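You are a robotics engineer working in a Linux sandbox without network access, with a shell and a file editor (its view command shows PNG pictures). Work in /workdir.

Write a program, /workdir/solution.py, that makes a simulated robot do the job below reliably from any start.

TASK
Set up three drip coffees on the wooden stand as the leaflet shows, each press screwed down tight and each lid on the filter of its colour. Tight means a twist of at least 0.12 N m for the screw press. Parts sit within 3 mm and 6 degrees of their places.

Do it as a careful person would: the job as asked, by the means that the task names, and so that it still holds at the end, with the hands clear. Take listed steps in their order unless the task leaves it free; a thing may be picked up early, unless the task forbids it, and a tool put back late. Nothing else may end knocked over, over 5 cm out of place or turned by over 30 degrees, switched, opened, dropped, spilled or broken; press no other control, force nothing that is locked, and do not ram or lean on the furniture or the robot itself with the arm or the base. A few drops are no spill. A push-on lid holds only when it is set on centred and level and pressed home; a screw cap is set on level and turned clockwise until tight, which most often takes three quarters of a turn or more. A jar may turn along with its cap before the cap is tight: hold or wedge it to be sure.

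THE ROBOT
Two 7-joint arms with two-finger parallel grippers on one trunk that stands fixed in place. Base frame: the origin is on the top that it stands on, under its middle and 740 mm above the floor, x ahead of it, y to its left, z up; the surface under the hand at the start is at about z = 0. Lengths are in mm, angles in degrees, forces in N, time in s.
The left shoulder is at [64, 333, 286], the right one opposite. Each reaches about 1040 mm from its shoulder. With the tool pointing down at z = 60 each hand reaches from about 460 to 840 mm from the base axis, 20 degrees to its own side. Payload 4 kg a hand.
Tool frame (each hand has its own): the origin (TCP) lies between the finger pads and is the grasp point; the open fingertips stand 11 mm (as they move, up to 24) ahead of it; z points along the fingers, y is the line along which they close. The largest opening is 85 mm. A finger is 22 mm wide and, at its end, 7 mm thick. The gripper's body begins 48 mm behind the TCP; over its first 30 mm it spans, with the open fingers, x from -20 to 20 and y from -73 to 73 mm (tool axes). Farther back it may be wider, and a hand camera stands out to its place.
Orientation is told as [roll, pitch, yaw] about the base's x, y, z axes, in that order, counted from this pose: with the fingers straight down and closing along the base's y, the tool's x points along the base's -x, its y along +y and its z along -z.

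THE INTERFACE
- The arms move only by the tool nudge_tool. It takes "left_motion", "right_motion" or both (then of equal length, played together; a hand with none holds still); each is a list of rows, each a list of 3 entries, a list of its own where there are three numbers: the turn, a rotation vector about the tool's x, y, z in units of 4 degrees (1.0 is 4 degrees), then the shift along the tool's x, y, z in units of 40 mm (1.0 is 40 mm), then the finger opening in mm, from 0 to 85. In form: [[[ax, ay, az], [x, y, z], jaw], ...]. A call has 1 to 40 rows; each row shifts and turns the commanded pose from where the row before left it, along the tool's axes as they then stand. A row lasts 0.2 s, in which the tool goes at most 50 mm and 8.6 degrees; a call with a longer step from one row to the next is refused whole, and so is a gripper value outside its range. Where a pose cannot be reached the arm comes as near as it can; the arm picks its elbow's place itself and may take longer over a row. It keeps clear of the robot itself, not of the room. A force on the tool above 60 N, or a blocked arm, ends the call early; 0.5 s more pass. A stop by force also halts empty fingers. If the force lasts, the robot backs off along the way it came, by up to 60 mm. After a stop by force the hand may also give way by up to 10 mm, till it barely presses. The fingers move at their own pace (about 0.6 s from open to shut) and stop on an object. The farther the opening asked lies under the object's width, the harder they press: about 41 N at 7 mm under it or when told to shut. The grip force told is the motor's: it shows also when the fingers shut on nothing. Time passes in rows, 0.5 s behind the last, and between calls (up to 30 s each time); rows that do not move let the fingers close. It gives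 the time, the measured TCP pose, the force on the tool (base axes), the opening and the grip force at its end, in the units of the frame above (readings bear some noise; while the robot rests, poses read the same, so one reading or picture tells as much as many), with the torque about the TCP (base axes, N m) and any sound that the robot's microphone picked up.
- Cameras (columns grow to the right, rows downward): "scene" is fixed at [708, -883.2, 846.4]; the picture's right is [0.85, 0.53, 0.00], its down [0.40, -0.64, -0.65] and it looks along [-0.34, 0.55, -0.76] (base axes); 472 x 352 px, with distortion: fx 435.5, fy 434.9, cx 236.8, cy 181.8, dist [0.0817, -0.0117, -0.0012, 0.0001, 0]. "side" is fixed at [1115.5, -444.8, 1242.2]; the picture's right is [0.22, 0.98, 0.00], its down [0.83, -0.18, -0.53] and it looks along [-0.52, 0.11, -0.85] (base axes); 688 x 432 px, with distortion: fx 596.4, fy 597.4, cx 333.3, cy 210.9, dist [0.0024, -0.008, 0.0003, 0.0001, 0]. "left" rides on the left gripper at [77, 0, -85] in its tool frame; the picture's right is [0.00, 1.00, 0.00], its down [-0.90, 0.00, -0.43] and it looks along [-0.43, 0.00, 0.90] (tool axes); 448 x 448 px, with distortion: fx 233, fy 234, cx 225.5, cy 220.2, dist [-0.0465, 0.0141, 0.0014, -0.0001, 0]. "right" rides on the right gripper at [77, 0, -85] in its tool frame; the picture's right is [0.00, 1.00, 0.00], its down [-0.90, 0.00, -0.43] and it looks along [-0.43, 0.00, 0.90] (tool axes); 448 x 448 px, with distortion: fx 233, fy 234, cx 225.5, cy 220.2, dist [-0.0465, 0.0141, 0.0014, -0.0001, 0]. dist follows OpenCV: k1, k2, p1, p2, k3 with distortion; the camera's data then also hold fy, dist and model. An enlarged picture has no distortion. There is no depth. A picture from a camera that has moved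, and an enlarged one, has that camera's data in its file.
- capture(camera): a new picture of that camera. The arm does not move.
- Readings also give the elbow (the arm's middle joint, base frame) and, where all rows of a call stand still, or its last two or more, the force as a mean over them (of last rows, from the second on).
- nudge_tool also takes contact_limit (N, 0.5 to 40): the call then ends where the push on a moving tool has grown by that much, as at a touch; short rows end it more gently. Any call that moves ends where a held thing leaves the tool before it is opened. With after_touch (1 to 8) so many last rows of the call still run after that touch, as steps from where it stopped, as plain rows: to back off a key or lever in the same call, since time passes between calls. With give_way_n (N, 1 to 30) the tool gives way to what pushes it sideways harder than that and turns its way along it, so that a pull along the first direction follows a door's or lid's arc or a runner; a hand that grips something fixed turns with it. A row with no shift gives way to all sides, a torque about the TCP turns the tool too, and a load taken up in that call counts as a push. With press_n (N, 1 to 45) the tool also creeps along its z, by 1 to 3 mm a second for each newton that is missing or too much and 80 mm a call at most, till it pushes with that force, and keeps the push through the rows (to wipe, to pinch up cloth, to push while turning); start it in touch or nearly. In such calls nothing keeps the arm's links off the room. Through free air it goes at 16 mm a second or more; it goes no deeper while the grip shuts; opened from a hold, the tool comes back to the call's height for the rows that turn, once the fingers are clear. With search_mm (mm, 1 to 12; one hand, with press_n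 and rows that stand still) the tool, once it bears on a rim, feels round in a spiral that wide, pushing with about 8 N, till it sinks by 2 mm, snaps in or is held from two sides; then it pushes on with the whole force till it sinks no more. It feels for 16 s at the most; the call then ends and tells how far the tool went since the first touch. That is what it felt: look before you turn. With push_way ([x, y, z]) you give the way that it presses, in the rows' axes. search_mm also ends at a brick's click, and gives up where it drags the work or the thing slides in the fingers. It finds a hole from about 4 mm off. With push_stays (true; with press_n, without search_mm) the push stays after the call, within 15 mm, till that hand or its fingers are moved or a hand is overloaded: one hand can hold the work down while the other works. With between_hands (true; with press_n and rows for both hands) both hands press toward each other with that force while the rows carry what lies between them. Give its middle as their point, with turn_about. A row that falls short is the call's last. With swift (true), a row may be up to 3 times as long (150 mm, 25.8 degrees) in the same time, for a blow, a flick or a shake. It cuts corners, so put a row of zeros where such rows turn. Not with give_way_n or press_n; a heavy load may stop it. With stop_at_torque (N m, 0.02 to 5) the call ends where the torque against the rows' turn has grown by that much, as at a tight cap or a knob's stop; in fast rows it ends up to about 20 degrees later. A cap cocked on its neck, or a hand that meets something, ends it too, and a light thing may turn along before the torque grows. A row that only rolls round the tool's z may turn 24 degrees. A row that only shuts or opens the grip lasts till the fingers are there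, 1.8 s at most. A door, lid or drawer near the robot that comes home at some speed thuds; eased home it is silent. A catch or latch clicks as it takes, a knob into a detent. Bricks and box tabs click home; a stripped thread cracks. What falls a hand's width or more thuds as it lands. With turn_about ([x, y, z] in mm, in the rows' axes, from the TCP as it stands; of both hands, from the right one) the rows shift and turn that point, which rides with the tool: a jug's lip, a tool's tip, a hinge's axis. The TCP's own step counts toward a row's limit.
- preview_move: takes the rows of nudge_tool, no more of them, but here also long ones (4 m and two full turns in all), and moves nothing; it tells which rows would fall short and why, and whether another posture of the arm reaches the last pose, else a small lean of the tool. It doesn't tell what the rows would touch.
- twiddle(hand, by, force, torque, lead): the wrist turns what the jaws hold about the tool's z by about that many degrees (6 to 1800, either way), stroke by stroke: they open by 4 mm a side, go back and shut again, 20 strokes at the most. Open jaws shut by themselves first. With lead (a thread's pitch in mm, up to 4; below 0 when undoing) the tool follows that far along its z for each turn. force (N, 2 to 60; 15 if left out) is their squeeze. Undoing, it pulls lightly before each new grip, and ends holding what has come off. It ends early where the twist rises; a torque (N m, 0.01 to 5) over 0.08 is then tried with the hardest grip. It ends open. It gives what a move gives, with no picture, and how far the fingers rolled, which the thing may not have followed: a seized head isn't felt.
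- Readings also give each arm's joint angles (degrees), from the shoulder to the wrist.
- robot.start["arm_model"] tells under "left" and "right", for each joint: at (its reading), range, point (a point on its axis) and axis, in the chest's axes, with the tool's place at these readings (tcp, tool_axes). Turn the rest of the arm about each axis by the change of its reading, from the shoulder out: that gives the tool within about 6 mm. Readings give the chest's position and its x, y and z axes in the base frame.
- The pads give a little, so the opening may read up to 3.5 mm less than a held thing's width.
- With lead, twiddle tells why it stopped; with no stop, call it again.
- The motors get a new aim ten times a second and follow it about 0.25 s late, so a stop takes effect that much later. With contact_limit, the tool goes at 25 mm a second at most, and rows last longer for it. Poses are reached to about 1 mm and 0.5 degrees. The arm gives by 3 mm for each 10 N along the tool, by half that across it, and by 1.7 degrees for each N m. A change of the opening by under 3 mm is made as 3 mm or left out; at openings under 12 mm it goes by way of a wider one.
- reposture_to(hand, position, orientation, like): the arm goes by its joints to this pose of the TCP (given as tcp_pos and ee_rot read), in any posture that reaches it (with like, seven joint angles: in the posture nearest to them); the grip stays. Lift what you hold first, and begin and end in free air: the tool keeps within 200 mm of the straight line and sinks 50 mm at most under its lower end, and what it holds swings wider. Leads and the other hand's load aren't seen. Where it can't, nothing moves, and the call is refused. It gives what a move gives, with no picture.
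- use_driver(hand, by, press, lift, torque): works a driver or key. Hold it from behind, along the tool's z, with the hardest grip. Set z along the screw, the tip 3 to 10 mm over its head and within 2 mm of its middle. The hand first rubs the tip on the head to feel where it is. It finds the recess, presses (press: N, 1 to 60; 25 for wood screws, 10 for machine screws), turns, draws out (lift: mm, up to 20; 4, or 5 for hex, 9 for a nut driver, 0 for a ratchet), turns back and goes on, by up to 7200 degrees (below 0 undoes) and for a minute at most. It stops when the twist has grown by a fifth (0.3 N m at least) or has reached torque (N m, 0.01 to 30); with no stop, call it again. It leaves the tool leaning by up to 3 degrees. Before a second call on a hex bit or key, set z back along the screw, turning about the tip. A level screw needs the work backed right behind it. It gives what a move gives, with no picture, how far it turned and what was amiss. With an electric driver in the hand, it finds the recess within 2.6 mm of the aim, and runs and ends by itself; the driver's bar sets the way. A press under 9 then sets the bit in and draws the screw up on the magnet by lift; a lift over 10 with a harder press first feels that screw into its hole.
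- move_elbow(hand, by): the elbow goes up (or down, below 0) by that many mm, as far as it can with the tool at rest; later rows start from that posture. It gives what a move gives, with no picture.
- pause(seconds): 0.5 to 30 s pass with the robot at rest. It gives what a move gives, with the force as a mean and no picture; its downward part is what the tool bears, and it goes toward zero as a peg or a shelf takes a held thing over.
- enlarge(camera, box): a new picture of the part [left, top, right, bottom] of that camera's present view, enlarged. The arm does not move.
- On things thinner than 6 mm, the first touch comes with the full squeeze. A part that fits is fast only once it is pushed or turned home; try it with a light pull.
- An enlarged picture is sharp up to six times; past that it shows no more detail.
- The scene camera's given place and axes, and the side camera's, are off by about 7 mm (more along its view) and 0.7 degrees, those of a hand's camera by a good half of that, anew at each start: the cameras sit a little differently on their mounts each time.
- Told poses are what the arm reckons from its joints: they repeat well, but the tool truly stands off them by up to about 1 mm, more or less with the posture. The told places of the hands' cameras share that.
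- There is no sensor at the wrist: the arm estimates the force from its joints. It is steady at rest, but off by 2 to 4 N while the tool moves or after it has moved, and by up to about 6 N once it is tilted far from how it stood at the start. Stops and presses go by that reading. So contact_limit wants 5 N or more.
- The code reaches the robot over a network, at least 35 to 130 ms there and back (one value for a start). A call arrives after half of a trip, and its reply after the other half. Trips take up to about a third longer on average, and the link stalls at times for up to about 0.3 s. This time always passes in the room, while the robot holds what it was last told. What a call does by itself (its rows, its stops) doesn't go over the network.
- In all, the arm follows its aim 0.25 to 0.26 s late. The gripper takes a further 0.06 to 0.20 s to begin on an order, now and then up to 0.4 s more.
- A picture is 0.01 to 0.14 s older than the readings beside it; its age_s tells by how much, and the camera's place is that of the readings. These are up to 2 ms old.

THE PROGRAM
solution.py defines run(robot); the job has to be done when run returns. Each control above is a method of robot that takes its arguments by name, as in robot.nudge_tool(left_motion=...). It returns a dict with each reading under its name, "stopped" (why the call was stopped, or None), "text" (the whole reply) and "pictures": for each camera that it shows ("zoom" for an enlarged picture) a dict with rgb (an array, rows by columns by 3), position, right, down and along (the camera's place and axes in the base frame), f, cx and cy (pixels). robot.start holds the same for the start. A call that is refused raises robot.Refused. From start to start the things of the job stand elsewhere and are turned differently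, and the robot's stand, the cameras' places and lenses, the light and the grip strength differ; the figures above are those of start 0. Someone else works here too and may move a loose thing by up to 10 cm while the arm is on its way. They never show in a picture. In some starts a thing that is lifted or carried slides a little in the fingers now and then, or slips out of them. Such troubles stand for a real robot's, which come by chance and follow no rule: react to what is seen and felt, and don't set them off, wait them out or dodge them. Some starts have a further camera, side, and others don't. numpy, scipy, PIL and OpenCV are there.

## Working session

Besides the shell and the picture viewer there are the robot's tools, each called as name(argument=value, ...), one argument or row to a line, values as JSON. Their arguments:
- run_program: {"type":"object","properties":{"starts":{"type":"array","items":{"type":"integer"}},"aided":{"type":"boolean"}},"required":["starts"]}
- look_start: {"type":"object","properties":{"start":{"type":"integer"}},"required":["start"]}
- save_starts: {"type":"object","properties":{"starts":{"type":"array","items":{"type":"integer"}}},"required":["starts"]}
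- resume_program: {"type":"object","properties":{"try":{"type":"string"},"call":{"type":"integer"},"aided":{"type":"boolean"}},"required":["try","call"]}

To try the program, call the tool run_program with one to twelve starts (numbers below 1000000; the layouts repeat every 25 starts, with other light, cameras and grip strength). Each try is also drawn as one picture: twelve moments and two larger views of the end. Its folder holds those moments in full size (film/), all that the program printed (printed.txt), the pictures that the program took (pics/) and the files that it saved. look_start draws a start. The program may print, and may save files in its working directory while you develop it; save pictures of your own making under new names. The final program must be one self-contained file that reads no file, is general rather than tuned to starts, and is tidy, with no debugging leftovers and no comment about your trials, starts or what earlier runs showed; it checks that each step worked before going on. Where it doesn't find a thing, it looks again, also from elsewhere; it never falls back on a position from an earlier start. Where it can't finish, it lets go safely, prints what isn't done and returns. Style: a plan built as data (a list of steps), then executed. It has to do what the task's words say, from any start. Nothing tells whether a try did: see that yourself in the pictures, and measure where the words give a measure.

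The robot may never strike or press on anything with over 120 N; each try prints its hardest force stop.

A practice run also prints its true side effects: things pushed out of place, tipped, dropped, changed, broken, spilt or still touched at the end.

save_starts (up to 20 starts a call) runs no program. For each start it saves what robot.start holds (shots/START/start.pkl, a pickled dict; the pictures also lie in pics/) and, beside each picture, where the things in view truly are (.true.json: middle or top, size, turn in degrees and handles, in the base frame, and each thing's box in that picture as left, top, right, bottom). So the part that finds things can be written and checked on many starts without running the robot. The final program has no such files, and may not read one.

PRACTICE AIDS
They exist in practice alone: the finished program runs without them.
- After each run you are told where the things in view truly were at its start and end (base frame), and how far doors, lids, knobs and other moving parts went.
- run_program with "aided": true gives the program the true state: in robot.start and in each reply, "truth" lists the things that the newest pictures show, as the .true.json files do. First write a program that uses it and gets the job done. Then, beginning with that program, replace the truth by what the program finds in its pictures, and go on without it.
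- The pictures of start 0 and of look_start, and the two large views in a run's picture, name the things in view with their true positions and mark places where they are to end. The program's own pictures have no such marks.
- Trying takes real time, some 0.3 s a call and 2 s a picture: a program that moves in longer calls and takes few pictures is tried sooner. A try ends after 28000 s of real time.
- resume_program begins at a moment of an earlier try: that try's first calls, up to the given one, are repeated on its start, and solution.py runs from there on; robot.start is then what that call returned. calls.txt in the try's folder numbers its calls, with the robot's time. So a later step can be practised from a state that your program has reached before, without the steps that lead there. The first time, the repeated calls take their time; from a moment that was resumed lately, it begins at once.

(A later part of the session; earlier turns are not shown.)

```bash
cd /workdir && sed -n 1,450p src/p4_job.py
```

```text
# ------------------------------------------------------------------ the room

class Room:
    """What is known of the things on the table."""

    def __init__(self):
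        self.stand = self.leaflet = self.wall = None
        self.things = []
        self.spots = []     # where parts have been seen, so surely over the table

    def distances(self, points, spare=()):
        """How far some points are from all but the spared things."""
        solids = np.reshape([solid for thing in self.things if thing not in spare for solid in thing.solids], (-1, 5))
        local, radii, halves = points[:, None] - solids[:, :3], solids[:, 3], solids[:, 4] / 2
        outside = np.maximum([norm(local[..., :2], axis=2) - radii, abs(local[..., 2] - halves) - halves], 0)
        gaps = [norm(outside, axis=0).min(axis=1, initial=np.inf)]
        if self.stand is not None:
            gaps.append(norm(np.maximum(abs(apply(inv(self.stand), points)) - [*STAND_HALF, STAND_TOP], 0), axis=1))
        if self.leaflet is not None:
            x, y, z = apply(inv(self.leaflet), points).T
            before = (z * LEAFLET_RUN - y * LEAFLET_TOP) / np.hypot(LEAFLET_RUN, LEAFLET_TOP)
            gaps += [np.max([abs(x) - LEAFLET_HALF, z - LEAFLET_TOP, before], axis=0) - 10, self.wall - y]
        return np.min(gaps, axis=0)

    def clearance(self, balls, spare=()):
        """The least gap between some balls and the table or all but the spared things."""
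        return (np.minimum(self.distances(balls[:, :3], spare), balls[:, 2]) - balls[:, 3]).min()

    def is_taken(self, pose):
        """Whether the stand, the leaflet or a known thing is at this place of the table."""
        if self.stand is not None and np.all(abs((inv(self.stand) @ pose)[:2, 3]) < STAND_HALF):
            return True
        if self.leaflet is not None:
            x, y = (inv(self.leaflet) @ pose)[:2, 3]
            if y > LEAFLET_DEPTH or y > 0 and abs(x) < LEAFLET_HALF:
                return True
        return any(apart(thing.pose, pose) < 35 for thing in self.things)

    def bodies(self, *spare):
        return [thing.body for thing in self.things if thing not in spare]

    def around(self, thing):
        """A thing with all that is under, in and on it."""
        return [near for near in self.things if apart(near.pose, thing.pose) < 20]

    def loose(self, kind, colour):
        return [thing for thing in self.things if (thing.kind, thing.colour, thing.placed) == (kind, colour, False)]

    def add(self, thing):
        if thing.colour:
            self.things = [old for old in self.things if old not in self.loose(thing.kind, thing.colour)]
        self.things.append(thing)
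        self.spots.append(thing.pose[:3, 3] * [1, 1, 0])


def gap_between(balls, others):
    return (norm(balls[:, None, :3] - others[:, :3], axis=2) - balls[:, 3:] - others[:, 3]).min()


# ------------------------------------------------------------------ grips and seats

@dataclass(frozen=True)
class Grip:
    """A grip from above."""
    width: float
    opening: float      # on the way to and from the part
    height: float       # at which the fingers cross the part's axis
    bite: float         # how far the fingertips reach past that
    turns: tuple        # of the hand, from the part's x axis

    def fits(self, width):
        return abs(width - self.width) < 3.5

    @property
    def shut(self):
        """The opening that gives the full force, yet does not bat at a part that falls out."""
        return self.width - 10 if self.width > 25 else 0

    def reach(self, lean):
        """The bite of leaning fingers, whose corners go no lower than upright ones."""
        return (self.bite - 11 * np.sin(lean)) / np.cos(lean)

    def hold(self, pitch):
        """The tool's pose in the frame of the part, before any turn."""
        ahead = self.reach(np.radians(abs(pitch))) - tip_ahead(self.width)
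        return tool_pose((0, 0, self.height), 0, pitch) @ frame((0, 0, ahead))


@dataclass(frozen=True)
class SideGrip(Grip):
    """A grip across a part that has fallen over."""
    pitches: tuple      # of the fingers, from the part's axis

    def fits(self, width):
        return -3.5 < width - self.width < 16       # a filter's ear may lie under a finger

    def reach(self, lean):
        return self.bite


ANY_TURN = tuple(range(0, 360, 15))
GRIPS = {
    "glass": [Grip(65.3, OPEN, 80.0, 26.0, ANY_TURN)],
    "filter": [Grip(59.6, OPEN, 47.0, 21.0, tuple(turn for turn in ANY_TURN if abs(wrap(turn, 180)) <= 30))],
    "press": [Grip(6.8, 20.0, 39.5, 7.5, (0, 180)), Grip(21.8, 30.0, 39.5, 7.5, (90, 270))],
    "lid": [Grip(15.6, 36.0, 28.5, 6.5, ANY_TURN)],
}
FROM_ABOVE = (0, 12, -12, 180, 168, 192)
SIDE_GRIPS = {
    "glass": [SideGrip(62.5, 78.0, 55.0, 14.0, FROM_ABOVE, range(35, 116, 10))],
    "filter": [SideGrip(58.5, OPEN, 25.0, 10.0, FROM_ABOVE, range(45, 76, 10)),
               SideGrip(58.5, OPEN, 31.0, 10.0, FROM_ABOVE, range(85, 106, 10)),
               SideGrip(54.5, 66.0, 2.0, 1.5, ANY_TURN[::3], (180,))],
    "press": [SideGrip(51.0, 65.0, 1.5, 11.0, FROM_ABOVE, range(55, 146, 10))],
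    "lid": [SideGrip(63.5, 77.0, 7.0, 10.0, FROM_ABOVE, range(75, 166, 10))],
}
SETTLING_TILTS = {"glass": (0, 10), "filter": (0, 15, 30), "press": (25, 40), "lid": (25, 40)}
PITCHES = (0, 8, -8, 15, -15, 22, 29)
HOVER = 45.0


@dataclass(frozen=True)
class Seat:
    below: str          # what a part goes on or into
    height: float       # of the part's foot over the table
    depth: float        # of the part's foot under the mouth that takes it


SEATS = {"glass": Seat("stand", 10.2, 11.8), "filter": Seat("glass", 89.0, 6.0),
         "press": Seat("filter", 116.0, 33.0), "lid": Seat("filter", 143.0, 6.0)}
THREAD_TURNS, THREAD_LENGTH = 6, 6.6
LIGHT_PUSH, FIRM_PUSH, HARDEST_PUSH = 10.0, 35.0, 44.0
TIGHT = 0.12


@dataclass
class Load:
    """A part in the fingers, or one that is to be taken."""
    thing: Thing
    grip: Grip
    hold: np.ndarray    # the tool in the frame of the part
    turn: float         # of the hand, from the part's x axis
    troubles: int = 0

    @property
    def grasp(self):
        return self.thing.pose @ frame(yaw=self.turn) @ self.hold

    @property
    def balls(self):
        shape = KINDS[self.thing.kind]
        rims = [ring(shape.radius - 10, level, count=12)[:, :3] for level in (10, shape.height / 2, shape.height - 10)]
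        return moved_balls(inv(self.hold), np.c_[np.vstack(rims), np.full(36, 12.0)])


# ------------------------------------------------------------------ the job

VIEWPOINTS = (      # hand, bearing, radius, height, twist, pitch
    ("left", -45, 300, 360, 0, 15), ("left", -62, 470, 340, 0, 10), ("right", 30, 380, 340, 0, 10),
    ("right", -15, 470, 340, 0, 15), ("right", 15, 560, 340, 0, 18), ("right", -35, 300, 360, 0, 15),
    ("left", -28, 470, 340, 0, 10), ("right", 70, 330, 340, 0, 0), ("left", -85, 330, 340, 0, 0),
    ("left", -20, 600, 340, 0, 10), ("right", -40, 520, 340, 0, 5), ("right", 0, 660, 300, 0, 10),
    ("right", 45, 560, 340, 0, 10), ("right", 0, 280, 300, 0, -10), ("left", -45, 280, 300, 0, -10))

WAY_HEIGHTS = (0, 130, 165, 200, 240, 290, 340, 400, 470)
NO_WAY = -np.inf


class Job:
    def __init__(self, robot):
        readings = dict(robot.start)
        self.arms = {name: Arm(robot, name, readings) for name in ("right", "left")}
        self.room = Room()
        self.colours = None
        self.stacks = [{} for _ in HOLLOWS]
        self.first_views = [arm.view(arm.lens) for arm in self.arms.values()]
        self.looked_at, self.grasps = [], []    # what was tried before, so that the next try differs

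    # getting about

    def other(self, arm):
        return next(one for one in self.arms.values() if one is not arm)

    def gap(self, arm, pose, spare=(), opening=OPEN, load=None, beside=None, strain=1.0):
        """How clear the arm is at a pose, with the other arm at rest or beside it; NO_WAY if out of reach."""
        if arm.posture(pose)[2] > strain + 0.005:
            return NO_WAY
        other = self.other(arm)
        hand = moved_balls(pose, np.vstack([hand_balls(opening), load.balls]) if load else hand_balls(opening))
        balls = np.vstack([hand, arm.links(pose)])
        robot = np.vstack([MAST, other.balls(other.rest if beside is None else beside)])
        return min(self.room.clearance(balls, spare), gap_between(balls, robot) - 10, gap_between(hand, arm.column()) - 10)

    def gap_now(self, arm, pose):
        opening = arm.load.grip.width if arm.load else arm.jaw
        return self.gap(arm, pose, (), opening, arm.load, self.other(arm).pose, max(1.0, arm.posture(arm.pose)[2]))

    def find_way(self, arm, goal):
        """The first way to a pose that is clear, or None."""
        start = arm.pose
        ways = [line(start, goal)] if apart(start, goal) < 200 and norm(turn_between(start, goal)) < 45 else []
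        lowest = 340 if self.room.leaflet is None else 0 if arm.load else 130
        ways += [arm.sweep(goal, height, pull) for height in WAY_HEIGHTS if height >= lowest for pull in (0, 120, -120, 240)]
        at_ends = max(min(self.gap_now(arm, start), self.gap_now(arm, goal)) - 3, -10)
        for need, path in itertools.product(sorted({min(at_ends, gap) for gap in (20, 12, 4)}, reverse=True), ways):
            if all(self.gap_now(arm, pose) >= need for pose in path) and arm.can_follow(path):
                return path
        return None

    def travel(self, arm, *goals):
        """Takes an arm to the first of these poses that a clear way leads to."""
        arm.lift_elbow()
        path = next(filter(None, (self.find_way(arm, goal) for goal in goals)), None)
        if path is None:
            raise Trouble(f"the {arm.name} arm finds no clear way")
        arm.move(*path)

    def park(self, arm):
        if norm(arm.pose[:3, 3] - arm.rest[:3, 3]) > 10:
            self.travel(arm, arm.rest)

    def visit(self, arm, poses):
        """Takes an arm to the first of these poses that is clear, with the other arm out of the way."""
        self.park(self.other(arm))
        poses = sorted(poses, key=lambda pose: -min(self.gap_now(arm, pose), 12))
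        self.travel(arm, *(pose for pose in poses[:4] if self.gap_now(arm, pose) > 3))

    def hover_over(self, arm, place, twist=0):
        self.visit(arm, (arm.over(place + rise * UP, twist + turn) for rise in (0, 50) for turn in (0, 45, -45, 90, -90)))

    def camera_over(self, place, twist=0):
        """Takes the camera of a hand that has room straight over the TCP's level at a place; gives that arm."""
        options = [(arm, arm.over(place, twist + turn) @ frame((-arm.mount[0, 3], 0, 0)))
                   for turn in (0, 45, -45, 90, -90) for arm in self.arms.values()]
        arm, pose = max(options, key=lambda option: min(self.gap(*option), 20))
        arm.jaw = OPEN
        self.visit(arm, [pose])
        return arm

    # looking

    def missing(self):
        """The kinds and colours of the parts whose place is not known."""
        things = self.room.things + [arm.load.thing for arm in self.arms.values() if arm.load]
        names = [(thing.kind, thing.colour) for thing in things]
        return ([(kind, "") for kind in PALE_KINDS if names.count((kind, "")) < len(HOLLOWS)]
                + [name for name in itertools.product(KINDS, COLOURS) if name[0] not in PALE_KINDS and name not in names])

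    def look_round(self, arm, view):
        """Notes new things in a whole picture, and forgets those that have left."""
        for thing in [thing for thing in self.room.things if not thing.placed]:
            points = apply(thing.pose, ring(18, KINDS[thing.kind].rings[0][1], count=24)[:, :3])
            if view.shows(points).all() and view.look_up("table", points).mean() > 0.85:
                self.room.things.remove(thing)
        for spot in spot_things(view):
            if not self.room.is_taken(spot.pose) and view.shows(spot.pose[:3, 3]):
                thing = identify(arm.zoom(hull(*spot.body, 14)), spot)
                if thing and not self.room.is_taken(thing.pose):
                    self.room.add(thing)

    def measure(self, arm, thing, reach, slack=STANDING, depth=4):
        """A thing's pose from an enlarged picture; it has to be within reach of where it is expected."""
        view = arm.zoom(hull(*thing.body, reach + 4))
        hiders = [body for body in self.room.bodies(thing) if apart(body[0], thing.pose) > 20]
        if arm.load:
            hiders.append((arm.pose @ inv(arm.load.hold), KINDS[arm.load.thing.kind].radius + 3, 30))
        if thing.astray_on_stand:
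            pose = find_seated(view, thing.kind, thing.pose)
        else:
            steps = span(reach, 1)
            pose = find_part(view, thing.kind, grid_of_poses(thing.pose, steps, steps, span(depth, 2)), slack, hiders)
        if pose is None:
            raise Missing(f"the {thing} is not where it was", thing)
        return view, pose

    def tour(self, *places):
        """Yields arms with whole pictures, from over these places and then from all round the table."""
        for place, twist in itertools.product(places, (70, -70)):
            with suppress(Trouble):
                arm = self.camera_over(place * [1, 1, 0] + 280 * UP, twist)
                yield arm, arm.look()
        for name, *values in VIEWPOINTS:
            arm = self.arms[name]
            arm.jaw = OPEN
            with suppress(Trouble):
                self.visit(arm, [arm.from_polar(*values)])
                yield arm, arm.look()

    def survey(self):
        """Looks over the table till the stand, the leaflet and all parts are known."""
        room, views = self.room, list(self.first_views)
        for arm, view in self.tour():
            views.append(view)
            if room.stand is None and len(views) > 3:
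                room.stand = find_stand(views)
            if self.colours is None:
                self.read_leaflet(views)
            self.look_round(arm, view)
            if room.stand is not None and self.colours and not self.missing():
                return
        if room.stand is None or self.colours is None:
            raise Trouble("the stand or the leaflet is not to be seen")

    def search(self, *places):
        """Looks for the parts that have gone astray, standing or fallen, first near these places."""
        examined = []
        for count, (arm, view) in enumerate(self.tour(*places)):
            self.look_round(arm, view)
            for kind, colour in self.missing():
                for patch in spot_patches(view, kind, colour):
                    point = apply(patch, [(0, 0, LIES[kind][0].middle)])
                    known = self.room.is_taken(patch) or any(behind(view, point, *body) for body in self.room.bodies())
                    if not known and (kind, colour) in self.missing() and all(apart(patch, old) > 30 for old in examined):
                        examined.append(patch)
                        with suppress(Trouble):
                            self.examine(kind, colour, patch)
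            if count == 1:
                self.search_stand()
            if not self.missing():
                return

    def examine(self, kind, colour, place):
        """Looks from straight above whether a part lies on its side near a place."""
        arm = self.camera_over(place[:3, 3] + 170 * UP)
        pose = find_fallen(arm.zoom(hull(place, 85, 40)), kind, colour, place)
        if pose is None:
            self.look_round(arm, arm.look())
        else:
            self.room.add(Thing(kind, colour, pose))

    def search_stand(self):
        """Looks whether a lost part has landed in one of the places on the stand."""
        for (kind, colour), (slot, stack) in itertools.product(self.missing(), enumerate(self.stacks)):
            if kind not in stack and SEATS[kind].below in ("stand", *stack) and (kind, colour) in self.missing():
                thing = Thing(kind, colour, self.seat_of(kind, slot))
                with suppress(Trouble):
                    arm = self.camera_over(thing.pose[:3, 3] + (KINDS[kind].height + 100) * UP)
                    thing.pose = self.measure(arm, thing, 6)[1]
                    self.room.add(thing)

    def read_leaflet(self, views):
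        leaflet = find_leaflet(views)
        if leaflet is None:
            return
        self.colours, self.room.leaflet = read_colour_order(views, leaflet), leaflet
        self.room.wall = max(LEAFLET_DEPTH + 30, *(apply(inv(leaflet), arm.shoulder)[1] + 90 for arm in self.arms.values()))
        for arm in self.arms.values():
            poses = map(arm.resting, REST_BEARINGS[arm.name])
            arm.rest = next((pose for pose in poses if self.room.clearance(arm.balls(pose)[8:]) > 30), arm.rest)

    def calibrate(self, name):
        """Finds how a hand camera sits on its mount, from views of one part from several sides."""
        arm = self.arms[name]

        def poses_over(thing):
            top = thing.pose[:3, 3] + (KINDS[thing.kind].height + 50) * UP
            poses = [arm.over(top, -100), arm.over(top + 110 * UP), arm.over(top + 40 * UP) @ frame((-85, 0, 0)),
                     arm.over(top), arm.over(top, 100)]
            clear = ([shifted(pose, rise * UP) for rise in (0, 30, 60)] for pose in poses)
            return [next((pose for pose in column if self.gap(arm, pose) > 15), None) for column in clear]

        things = [thing for thing in self.room.things if thing.colour and not thing.placed]
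        things.sort(key=lambda thing: (self.looked_at.count(thing), thing.kind != "filter",
                                       abs(norm((thing.pose[:3, 3] - arm.shoulder)[:2]) - 400)))
        thing = next((thing for thing in things if all(pose is not None for pose in poses_over(thing))), None)
        if thing is None:
            raise Trouble(f"the {name} camera has no part to look at")
        self.looked_at.append(thing)
        sightings = []
        for pose in poses_over(thing):
            self.visit(arm, [pose])
            view, seen = self.measure(arm, thing, 15, np.array([20, 20, 10, 1.5, 1.5, 0.01]), 12)
            seen = seen @ frame(yaw=yaw_of(thing.pose) - yaw_of(seen))
            edges = visible_edges(view, KINDS[thing.kind].edges, seen, [(seen, *KINDS[thing.kind].core)])
            sightings.append((view, find_edges(view, edges, seen, 0.6)))
        correction, left_over = solve_mounting(sightings, thing.pose)
        if left_over > 0.45:
            raise Trouble(f"the {name} camera's views do not agree")
        arm.mount = arm.mount @ correction

    def measure_stand(self):
        """Measures the stand from above; what stands on it has moved with it."""
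        room, views = self.room, []
        arm = self.arms["left" if self.arms["right"].load else "right"]
        for height in (240, 320, 380):
            self.hover_over(arm, room.stand[:3, 3] + height * UP)
            views.append(arm.look())
            for guess in (room.stand, find_stand(views)):
                pose = None if guess is None else fit_stand(views[-1], guess, room.bodies())
                if pose is not None:
                    pose = same_way(pose, room.stand)
                    for thing in (thing for thing in room.things if thing.placed):
                        thing.pose = pose @ inv(room.stand) @ thing.pose
                    room.stand = pose
                    return
        raise Trouble("the stand is not where it was")

    def find_front(self):
        """Turns the stand's frame so that the label lies on the side of -y."""
        self.measure_stand()
        for turn in (0, 180):
            stand = same_way(self.room.stand, self.room.leaflet) @ frame(yaw=turn)
            if self.shows_label(self.arms["right"], stand):
                self.room.stand = stand
                return
        raise Trouble("the stand's label is not to be seen")

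    def shows_label(self, arm, stand):
        x, z = np.meshgrid(span(45, 1.5), span(5, 2.5) + STAND_TOP / 2)
        face = apply(stand, np.c_[x.ravel(), np.full(x.size, -STAND_HALF[1] - 1), z.ravel()])
        poses = (stand @ tool_pose((along, -STAND_HALF[1] - out, 200), 90 + turn)
                 for turn in (0, 40, -40, 80, -80) for out in (60, 90) for along in (0, 60, -60))
        poses = [pose for pose in poses if self.gap(arm, pose) > 15]
        for pose in poses[::len(poses) // 3 + 1]:
            self.visit(arm, [pose])
            view = arm.zoom(face)
            shown = view.shows(face) & ~np.any([behind(view, face, *body) for body in self.room.bodies()], axis=0)
            if shown.mean() > 0.4:
                return view.look_up("pale", face[shown]).mean() > 0.35
        return False

    # moving parts

    def seat_of(self, kind, slot):
        below = self.stacks[slot].get(SEATS[kind].below)
        return level(below.pose if below else self.room.stand @ frame((HOLLOWS[slot], 0, 0)), SEATS[kind].height)

    def ease(self, arm, pose, load, spare, rise):
        """How well a hand gets down to a grasp and up again; NO_WAY if it does not."""
        strain = arm.posture(pose)[2]
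        if strain > 1 or tilt_of(pose @ FINGERS_DOWN) > 75:
            return NO_WAY
        poses = pose, shifted(pose, rise * UP), arm.raised(pose, 120)
        gap = min(self.gap(arm, there, spare, load.grip.opening) for there in poses)
        return min(gap, 25) - 40 * strain ** 3 - abs(arm.polar(pose)[3]) / 20 if gap > 3 else NO_WAY

    def best_delivery(self, arm, load, slot):
        """The ease and the yaw of the best way to set a part in its place."""
        kind = load.thing.kind
        seat, spare = self.seat_of(kind, slot)[:3, 3], [load.thing, *self.stacks[slot].values()]
        return max((self.ease(arm, frame(seat, yaw) @ load.hold, load, spare, SEATS[kind].depth + 30), yaw)
                   for yaw in ANY_TURN)

    def tried_before(self, arm, grasp):
        """The cost of a grasp that is like earlier ones which came to nothing."""
        return sum(8 + 20 * (norm(turn_between(old, grasp)) < 40) for hand, old in self.grasps
                   if hand is arm and apart(old, grasp) < 20)

    def choose(self, things, slot):
```

```bash
cd /workdir && sed -n 451,887p src/p4_job.py
```

```text
        """The best hand, part and grasp for a place on the stand."""
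        options = []
        for pitch in PITCHES:
            for arm, grip in itertools.product(self.arms.values(), GRIPS[things[0].kind]):
                hold = grip.hold(pitch)
                delivery, _ = self.best_delivery(arm, Load(things[0], grip, hold, 0), slot)
                for thing, turn in itertools.product(things, grip.turns):
                    load = Load(thing, grip, hold, turn)
                    ease = delivery + self.ease(arm, load.grasp, load, self.room.around(thing), HOVER)
                    if ease > NO_WAY:
                        cost = 1.5 * abs(pitch) + 8 * (arm.name == "left") + 15 * GRIPS[thing.kind].index(grip)
                        cost += self.tried_before(arm, load.grasp) - 99 * thing.astray_on_stand
                        options.append((ease - cost, arm, load))
            if options and max(option[0] for option in options) > 30 - 1.5 * abs(pitch):
                break
        if not options:
            raise Trouble(f"no hand gets at the {things[0]}")
        _, arm, load = max(options, key=lambda option: option[0])
        self.grasps.append((arm, load.grasp))
        return arm, load

    def take(self, arm, load):
        """Looks at a part from ever closer, grips it and lifts it."""
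        thing = load.thing
        arm.jaw = OPEN
        self.visit(arm, [arm.raised(load.grasp, rise) for rise in (120, 170, 80)])
        self.look_round(arm, arm.look())
        for reach, opening in ((12, OPEN), (4, load.grip.opening)):
            pose = same_way(self.measure(arm, thing, reach)[1], thing.pose)
            thing.pose = level(pose, thing.pose[2, 3]) if tilt_of(pose) < 3 else pose
            if thing not in self.room.things or self.ease(arm, load.grasp, load, self.room.around(thing), HOVER) == NO_WAY:
                raise Trouble(f"the {thing} needs another grasp")
            arm.jaw = opening
            self.travel(arm, shifted(load.grasp, HOVER * UP))
        self.lift(arm, load)

    def lift(self, arm, load):
        """Sinks to a grasp from above it, grips the part and lifts it."""
        thing = load.thing
        if arm.feel(load.grasp, 5):
            raise Missing(f"the fingers met something on their way to the {thing}", thing)
        if not load.grip.fits(arm.set_jaw(load.grip.shut)):
            arm.set_jaw(load.grip.opening)
            raise Missing(f"the fingers did not get the {thing}", thing)
        self.room.things.remove(thing)
        arm.load = load
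        arm.move(shifted(arm.aim, HOVER * UP))

    def free_places(self, thing):
        """Roomy places for a fallen part, near its own; they lie between those where parts have been."""
        here, spots = thing.body[0][:3, 3], np.array(self.room.spots)
        places, free = np.vstack([here, *(spots[:, None] + spots) / 2]), []
        room = np.minimum(self.room.distances(places, [thing]), norm(places, axis=1) - 80)
        for k in (0, *np.argsort(norm(places - here, axis=1) / 15 - np.minimum(room, 110))):
            if room[k] > 55 and all(norm(places[k] - place) > 70 for place in free):
                free.append(places[k])
        return free[:9]

    def landings(self, thing):
        """Yields merits and poses for a fallen part: on its foot or, less good, lying where it is easy to take."""
        kind = thing.kind
        lie, grip = LIES[kind][0], SIDE_GRIPS[kind][0]
        again = Load(thing, grip, grip.hold(45 - lie.tilt), 0)
        for place, yaw in itertools.product(self.free_places(thing), range(0, 360, 30)):
            for tilt in SETTLING_TILTS[kind]:
                yield -tilt / 5, frame(place + 28 * np.sin(np.radians(tilt)) * UP, yaw, tilt)
            grasp = frame(place, yaw) @ lying(kind, lie.tilt, lie.middle) @ again.hold
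            ease = max(self.ease(arm, grasp, again, [thing], HOVER) for arm in self.arms.values())
            if ease > NO_WAY:
                yield ease - 60, frame(place, yaw) @ lying(kind, min(tilt_of(thing.pose), lie.tilt + 25), lie.middle)

    def side_grasps(self, arm, thing):
        """Yields the merits and loads of the grasps by which a hand gets at a fallen part."""
        for grip in SIDE_GRIPS[thing.kind]:
            for turn, pitch in itertools.product(grip.turns, grip.pitches):
                half = frame(yaw=180 * round(turn / 180))
                load = Load(thing, grip, half @ grip.hold(-pitch * half[0, 0]), wrap(turn, 180))
                ease = self.ease(arm, load.grasp, load, [thing], HOVER)
                if ease > NO_WAY:
                    yield ease - abs(load.turn) / 2 - self.tried_before(arm, load.grasp), load

    def choose_side_grasp(self, thing):
        """The best hand and grasp for a fallen part, and the hand's poses for setting it down, the best first."""
        landings, options = list(self.landings(thing)), []
        for arm in self.arms.values():
            for (taking, load), (merit, pose) in itertools.product(self.side_grasps(arm, thing), landings):
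                end = pose @ load.hold
                ease = self.ease(arm, shifted(end, 12 * UP), load, [thing], HOVER)
                if ease > NO_WAY:
                    way = apart(load.grasp, end) / 30 + norm(turn_between(load.grasp, end)) / 8
                    options.append((taking + merit + ease - way, arm, load, end))
        if not options:
            raise Trouble(f"no hand gets at the fallen {thing}")
        options.sort(key=lambda option: -option[0])
        _, arm, load, _ = options[0]
        self.grasps.append((arm, load.grasp))
        return arm, load, [option[3] for option in options if option[2] is load]

    def stand_up(self, thing):
        """Takes a fallen part across its axis, turns it in the air and sets it on its foot."""
        arm, load, ends = self.choose_side_grasp(thing)
        arm.jaw = load.grip.opening
        self.visit(arm, [shifted(load.grasp, (HOVER + rise) * UP) for rise in (20, 50, 80)])
        self.lift(arm, load)
        self.travel(arm, *(shifted(pose, 35 * UP) for pose in ends[:8]))
        arm.feel(shifted(arm.aim, -43 * UP), 3)
        pose = arm.pose @ inv(load.hold)
        thing.pose = pose if tilt_of(pose) > 60 else level(pose, 0)
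        self.let_go(arm)
        if thing.fallen:
            raise Missing(f"the {thing} had to be laid down elsewhere first", thing)

    def measure_load(self, arm):
        """Looks at how the part sits in the fingers; gives its pose."""
        load, kind = arm.load, arm.load.thing.kind
        pose = arm.pose @ inv(load.hold)
        pose = find_held(arm.zoom(hull(pose, *load.thing.body[1:], 10)), kind, pose, load.turn)
        if pose is None:
            raise Trouble(f"the {load.thing} does not show in the fingers")
        load.hold = inv(pose) @ arm.pose
        return pose

    def measure_seat(self, arm, slot, yaw):
        """Looks past the held part at what it is to go on."""
        load, kind = arm.load, arm.load.thing.kind
        seat = self.seat_of(kind, slot)
        mouth = seat[:3, 3] + (SEATS[kind].depth + load.hold[2, 3]) * UP
        self.visit(arm, (tool_pose(mouth + rise * UP, yaw + turn) @ frame((-88, 0, 0))
                         for turn in (0, 30, -30, 60, -60, 90, -90)[load.troubles:] for rise in (25, 60, 100)))
        below = self.stacks[slot].get(SEATS[kind].below)
        if below:
            below.pose = level(self.measure(arm, below, 5)[1], below.pose[2, 3])
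            return self.seat_of(kind, slot)
        hollow = level(seat, 0)
        view = arm.zoom(hull(hollow, HOLLOW_RADIUS, STAND_TOP, 12))
        hiders = [*self.room.bodies(), (arm.pose @ inv(load.hold), *load.thing.body[1:])]
        edges = visible_edges(view, ring(HOLLOW_RADIUS, STAND_TOP), hollow, hiders)
        rough = best_match(view, edges, grid_of_poses(hollow, span(6, 0.5), span(6, 0.5)), 0.5)
        hollow, agreement = fit_edges(view, edges, rough, RESTING)
        if agreement < 0.4:
            raise Missing("the hollow is not where it was", None)
        return level(hollow, SEATS[kind].height)

    def let_go(self, arm):
        """Opens the fingers and lifts the hand clear."""
        load, arm.load = arm.load, None
        self.room.things.append(load.thing)
        arm.set_jaw(load.grip.opening)
        arm.move(shifted(arm.aim, HOVER * UP))
        arm.set_jaw(OPEN)

    def deliver(self, arm, slot):
        load, thing = arm.load, arm.load.thing
        ease, yaw = self.best_delivery(arm, load, slot)
        if ease == NO_WAY:
            raise Trouble(f"the {thing} cannot be brought to its place")
        seat = frame(self.measure_seat(arm, slot, yaw)[:3, 3], yaw)
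        depth = SEATS[thing.kind].depth
        self.travel(arm, shifted(seat @ load.hold, (depth + 25) * UP))
        self.measure_load(arm)
        arm.settle(shifted(seat @ load.hold, (depth + 6) * UP))
        arm.feel(shifted(seat @ load.hold, -2 * UP), 2)
        lowest = seat[2, 3] + 1.8
        if (arm.pose @ inv(load.hold))[2, 3] > lowest and self.measure_load(arm)[2, 3] > lowest:
            raise Trouble(f"the {thing} caught on its way in")
        thing.pose = level(arm.pose @ inv(load.hold), seat[2, 3])
        self.let_go(arm)
        self.check_seated(arm, thing, seat)
        thing.placed = True
        self.stacks[slot][thing.kind] = thing
        self.grasps.clear()

    def check_seated(self, arm, thing, seat):
        """Looks at a part that has been set down, from up to three sides."""
        for twist in (70, -70, None):
            pose = find_seated(arm.zoom(hull(*thing.body, 10)), thing.kind, thing.pose)
            if pose is not None and abs(pose[2, 3] - seat[2, 3]) < 2.0 and tilt_of(pose) < 3.5:
                thing.pose = level(pose, seat[2, 3])
                return
            if twist:
                self.hover_over(arm, seat[:3, 3] + (KINDS[thing.kind].height + 80) * UP, twist)
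        if pose is None:
            raise Missing(f"the {thing} is not where it was set down", thing)
        thing.pose = pose
        raise Trouble(f"the {thing} does not sit right")

    def measure_press(self, view, pose):
        pose = find_press(view, pose, 8)
        if pose is None:
            raise Trouble("the press does not show in its filter")
        return pose

    def set_in_place(self, kind, slot):
        """Brings a part to its place on the stand."""
        arm = next((arm for arm in self.arms.values() if arm.load), None)
        if arm is None:
            things = self.room.loose(kind, "" if kind in PALE_KINDS else self.colours[slot])
            if not things:
                raise Trouble(f"no loose {kind} is to be seen")
            if all(thing.fallen for thing in things):
                self.stand_up(things[0])
            arm, load = self.choose([thing for thing in things if not thing.fallen], slot)
            self.take(arm, load)
        self.deliver(arm, slot)

    def screw_down(self, slot):
        """Screws a press down, makes sure of its twist, and leaves the filter's ears along the stand."""
        press, cup = self.stacks[slot]["press"], self.stacks[slot]["filter"]
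        top = cup.pose[:3, 3] + 80 * UP
        arm = max(self.arms.values(), key=lambda arm: 10 * (arm.name == "right") + min(
            25, *(self.gap(arm, arm.over(top, twist), self.room.around(cup), 20) for twist in range(-90, 91, 30))))
        self.look_into(arm, cup, press)
        driver = Driver(arm, press, cup)
        self.travel(arm, shifted(driver.grasp(), HOVER * UP))
        try:
            driver.run_down()
            driver.tighten()
            driver.align(yaw_of(self.room.stand))
        finally:
            driver.let_go()
        self.look_into(arm, cup, press)
        if press.pose[2, 3] > SEATS["press"].height - THREAD_LENGTH + 2:
            raise Trouble("the press is not down")
        if abs(wrap(yaw_of(cup.pose) - yaw_of(self.room.stand), 180)) > 4:
            raise Trouble("the filter's ears are not in line")

    def look_into(self, arm, cup, press):
        """Measures a filter and the press in it from above."""
        arm.jaw = OPEN
        self.hover_over(arm, cup.pose[:3, 3] + 140 * UP)
        view, pose = self.measure(arm, cup, 5)
        cup.pose = level(pose, cup.pose[2, 3])
        press.pose = self.measure_press(view, level(pose, press.pose[2, 3]))

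    def clear_hands(self):
        for arm in self.arms.values():
            self.park(arm)

    # after trouble

    def recover(self, trouble):
        """Gets the hands up and clear, and brings what is known up to date."""
        places = []
        for arm in self.arms.values():
            lost = arm.load and not arm.load.grip.fits(arm.set_jaw(arm.jaw))
            if lost:
                arm.set_jaw(arm.load.grip.opening)
                arm.load = None
                places.append(arm.pose[:3, 3])
            if lost or self.gap_now(arm, arm.pose) < 15:
                arm.move(arm.raised(arm.pose, 60))
            if arm.load:
                arm.load.troubles += 1
                if arm.load.troubles > 2 or arm.load.thing.fallen:
                    self.put_back()
        if isinstance(trouble, Missing):
            thing = trouble.args[1]
            if thing is None or thing.placed:
                self.measure_stand()
            else:
                self.room.things = [known for known in self.room.things if known is not thing]
                places.append(thing.pose[:3, 3])
        if self.colours and self.missing() and not any(arm.load for arm in self.arms.values()):
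            self.search(*places)

    def put_back(self):
        """Sets down what a hand still holds where it came from."""
        for arm in self.arms.values():
            if arm.load:
                self.travel(arm, shifted(arm.load.grasp, HOVER * UP))
                arm.feel(shifted(arm.load.grasp, -2 * UP), 3)
                self.let_go(arm)


class Driver:
    """Turns a press by its tab, stroke by stroke.

    The push on the press holds the filter down on its glass. At the thread's end the filter
    slides round with the press, so the push sets the twist and the thread cannot strip.
    """
    GRIP = GRIPS["press"][0]

    def __init__(self, arm, press, cup):
        self.arm, self.press, self.cup = arm, press, cup
        self.last_yaw = yaw_of(arm.over(cup.pose[:3, 3], -90) @ FINGERS_DOWN)
        self.push, self.gripped, self.idle = 0.0, False, []

    def stroke_left(self):
        """How far the tab can be turned till the stroke's end."""
        return (yaw_of(self.press.pose) - self.last_yaw - 5) % 180 + 5

    def grasp(self):
        place = (*self.cup.pose[:2, 3], max(self.press.pose[2, 3], SEATS["press"].height - THREAD_LENGTH))
        return frame(place, self.last_yaw + self.stroke_left()) @ self.GRIP.hold(0)

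    def take_hold(self):
        arm, grasp = self.arm, self.grasp()
        above = shifted(grasp, 20 * UP)
        swing = wrap(yaw_of(grasp @ FINGERS_DOWN) - self.last_yaw - 90) - wrap(yaw_of(arm.aim @ FINGERS_DOWN) - self.last_yaw - 90)
        arm.jaw = self.GRIP.opening
        turned = arm.aim @ frame(yaw=-swing)
        rows = [[[0, 0, -swing / 36], [0, 0, 0], arm.jaw]] * 9 if abs(swing) > 5 else []
        arm.aim = turned if rows else arm.aim
        if arm.play(rows + arm.rows([above]), above) or arm.feel(grasp, 5):
            raise Trouble("the fingers met something on their way to the tab")
        self.gripped = True
        if not self.GRIP.fits(arm.set_jaw(0)):
            raise Trouble("the fingers did not get the tab")

    def let_go(self):
        if not self.gripped:
            return
        arm = self.arm
        self.ramp(min(self.push, LIGHT_PUSH))
        slack = [[0, 0, 0], [0, 0, -GIVE * self.push / 40], 0]
        self.push, self.gripped, arm.jaw = 0.0, False, self.GRIP.opening
        arm.aim, above = arm.pose, shifted(arm.pose, 20 * UP)
        arm.play([slack, STILL + [arm.jaw]] + arm.rows([above]), above)

    def bear(self, angle, push):
        """Turns clockwise under a push and steers back to the filter's axis; gives the twist felt."""
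        arm, count = self.arm, int(abs(angle) / 12) + 1
        aside = apply(inv(arm.pose), self.cup.pose[:3, 3]) * [1, 1, 0]
        rows = [[[0, 0, 0], list(aside / 40), 0]] + [STILL + [0]] * (3 if push != self.push else 0)
        self.push = push
        stopped = arm.play(rows + [[[0, 0, angle / count / 4], [0, 0, 0], 0]] * count, arm.pose, press_n=push)
        self.press.pose = arm.pose @ inv(self.GRIP.hold(0))
        if stopped:
            raise Trouble(f"the turn was stopped: {stopped}")
        return arm.reading("wrist_torque")[2]

    def ramp(self, push):
        """Changes the push bit by bit, since the arm sways with it."""
        for step in np.linspace(self.push, push, int(np.ceil(abs(push - self.push) / 9)) + 1)[1:]:
            self.bear(0, float(step))

    def turn(self, angle, push):
        """Turns by any angle, taking new holds as needed; gives the twist felt at the end."""
        while True:
            room = wrap(yaw_of(self.arm.pose @ FINGERS_DOWN) - self.last_yaw - 90) + 90
            if not self.gripped or room < min(angle, 5):
                self.let_go()
                self.take_hold()
                continue
            if abs(push - self.push) > LIGHT_PUSH:
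                self.ramp(push)
            part = min(angle, room + 2)
            twist, angle = self.bear(part, push), angle - part
            if angle <= 0:
                return twist

    def ears(self):
        """The direction of the filter's ears."""
        poses = grid_of_poses(self.cup.pose, span(5, 1), span(5, 1))
        pose = find_part(self.arm.zoom(hull(*self.cup.body, 6)), "filter", poses, STANDING)
        if pose is None:
            raise Trouble("the filter does not show round the fingers")
        return yaw_of(pose)

    def run_down(self):
        """Turns under a light push till the filter turns along."""
        left = self.press.pose[2, 3] - SEATS["press"].height + THREAD_LENGTH
        self.turn(10, LIGHT_PUSH)
        self.idle += [self.turn(90, LIGHT_PUSH) for _ in range(int(4 * THREAD_TURNS * left / THREAD_LENGTH))]
        after = self.ears()
        for _ in range(16):
            self.turn(90, LIGHT_PUSH)
            before, after = after, self.ears()
            if abs(wrap(before - after, 180)) > 45:
                return
        raise Trouble("the press does not take its thread")

    def tighten(self):
        """Turns on under a firm push; one reading of the twist is too rough, so many are averaged."""
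        idle = np.mean(self.idle + [0.0] * 5)
        for push in (FIRM_PUSH, HARDEST_PUSH, HARDEST_PUSH):
            self.turn(30, push)
            twist = np.mean([self.turn(7, push) for _ in range(16)]) - idle
            if twist > TIGHT + 0.04:
                return
        if twist < TIGHT:
            raise Trouble(f"the press takes a twist of only {twist:.2f} N m")

    def align(self, yaw):
        """Turns press and filter on together till the ears point this way."""
        self.ramp(5.0)
        self.bear(0, 5.0)
        for _ in range(5):
            off = (self.ears() - yaw + 2) % 180 - 2
            if off < 2:
                return
            self.turn(off - 6 * (off > 20), 5.0)
        raise Trouble("the filter's ears do not come into line")


# ------------------------------------------------------------------ the plan

SLOTS = range(len(HOLLOWS))
PLAN = (        # words, the coffee that it belongs to, action, its arguments
    [("look over the table", None, Job.survey, ())]
    + [(f"calibrate the {name} camera", None, Job.calibrate, (name,)) for name in ("left", "right")]
    + [("find the stand's front", None, Job.find_front, ())]
    + [(f"set {kind} {slot + 1} in place", slot, Job.set_in_place, (kind, slot))
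       for kind in ("glass", "filter") for slot in SLOTS]
    + [step for slot in SLOTS for step in ((f"set press {slot + 1} in place", slot, Job.set_in_place, ("press", slot)),
                                           (f"screw press {slot + 1} tight", slot, Job.screw_down, (slot,)))]
    + [(f"set lid {slot + 1} in place", slot, Job.set_in_place, ("lid", slot)) for slot in SLOTS])
TRIES = 10


def attempt(robot, action, *arguments):
    """Runs an action; gives the trouble that ended it, or None."""
    try:
        action(*arguments)
    except (Trouble, robot.Refused) as trouble:
        return trouble
    return None


def run(robot):
    job, undone, spoilt = Job(robot), [], set()
    for words, slot, action, arguments in PLAN:
        if spoilt & {None, slot}:
            undone.append(words)
            continue
        for _ in range(TRIES):
            trouble = attempt(robot, action, job, *arguments)
            if trouble is None:
                break
            print(f"{words}: {trouble.args[0]}")
            attempt(robot, job.recover, trouble)
        else:
            attempt(robot, job.put_back)
            undone.append(words)
            spoilt.add(slot)
    attempt(robot, job.clear_hands)
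    print("Not done: " + "; ".join(undone) if undone else "All three coffees are set up.")
```

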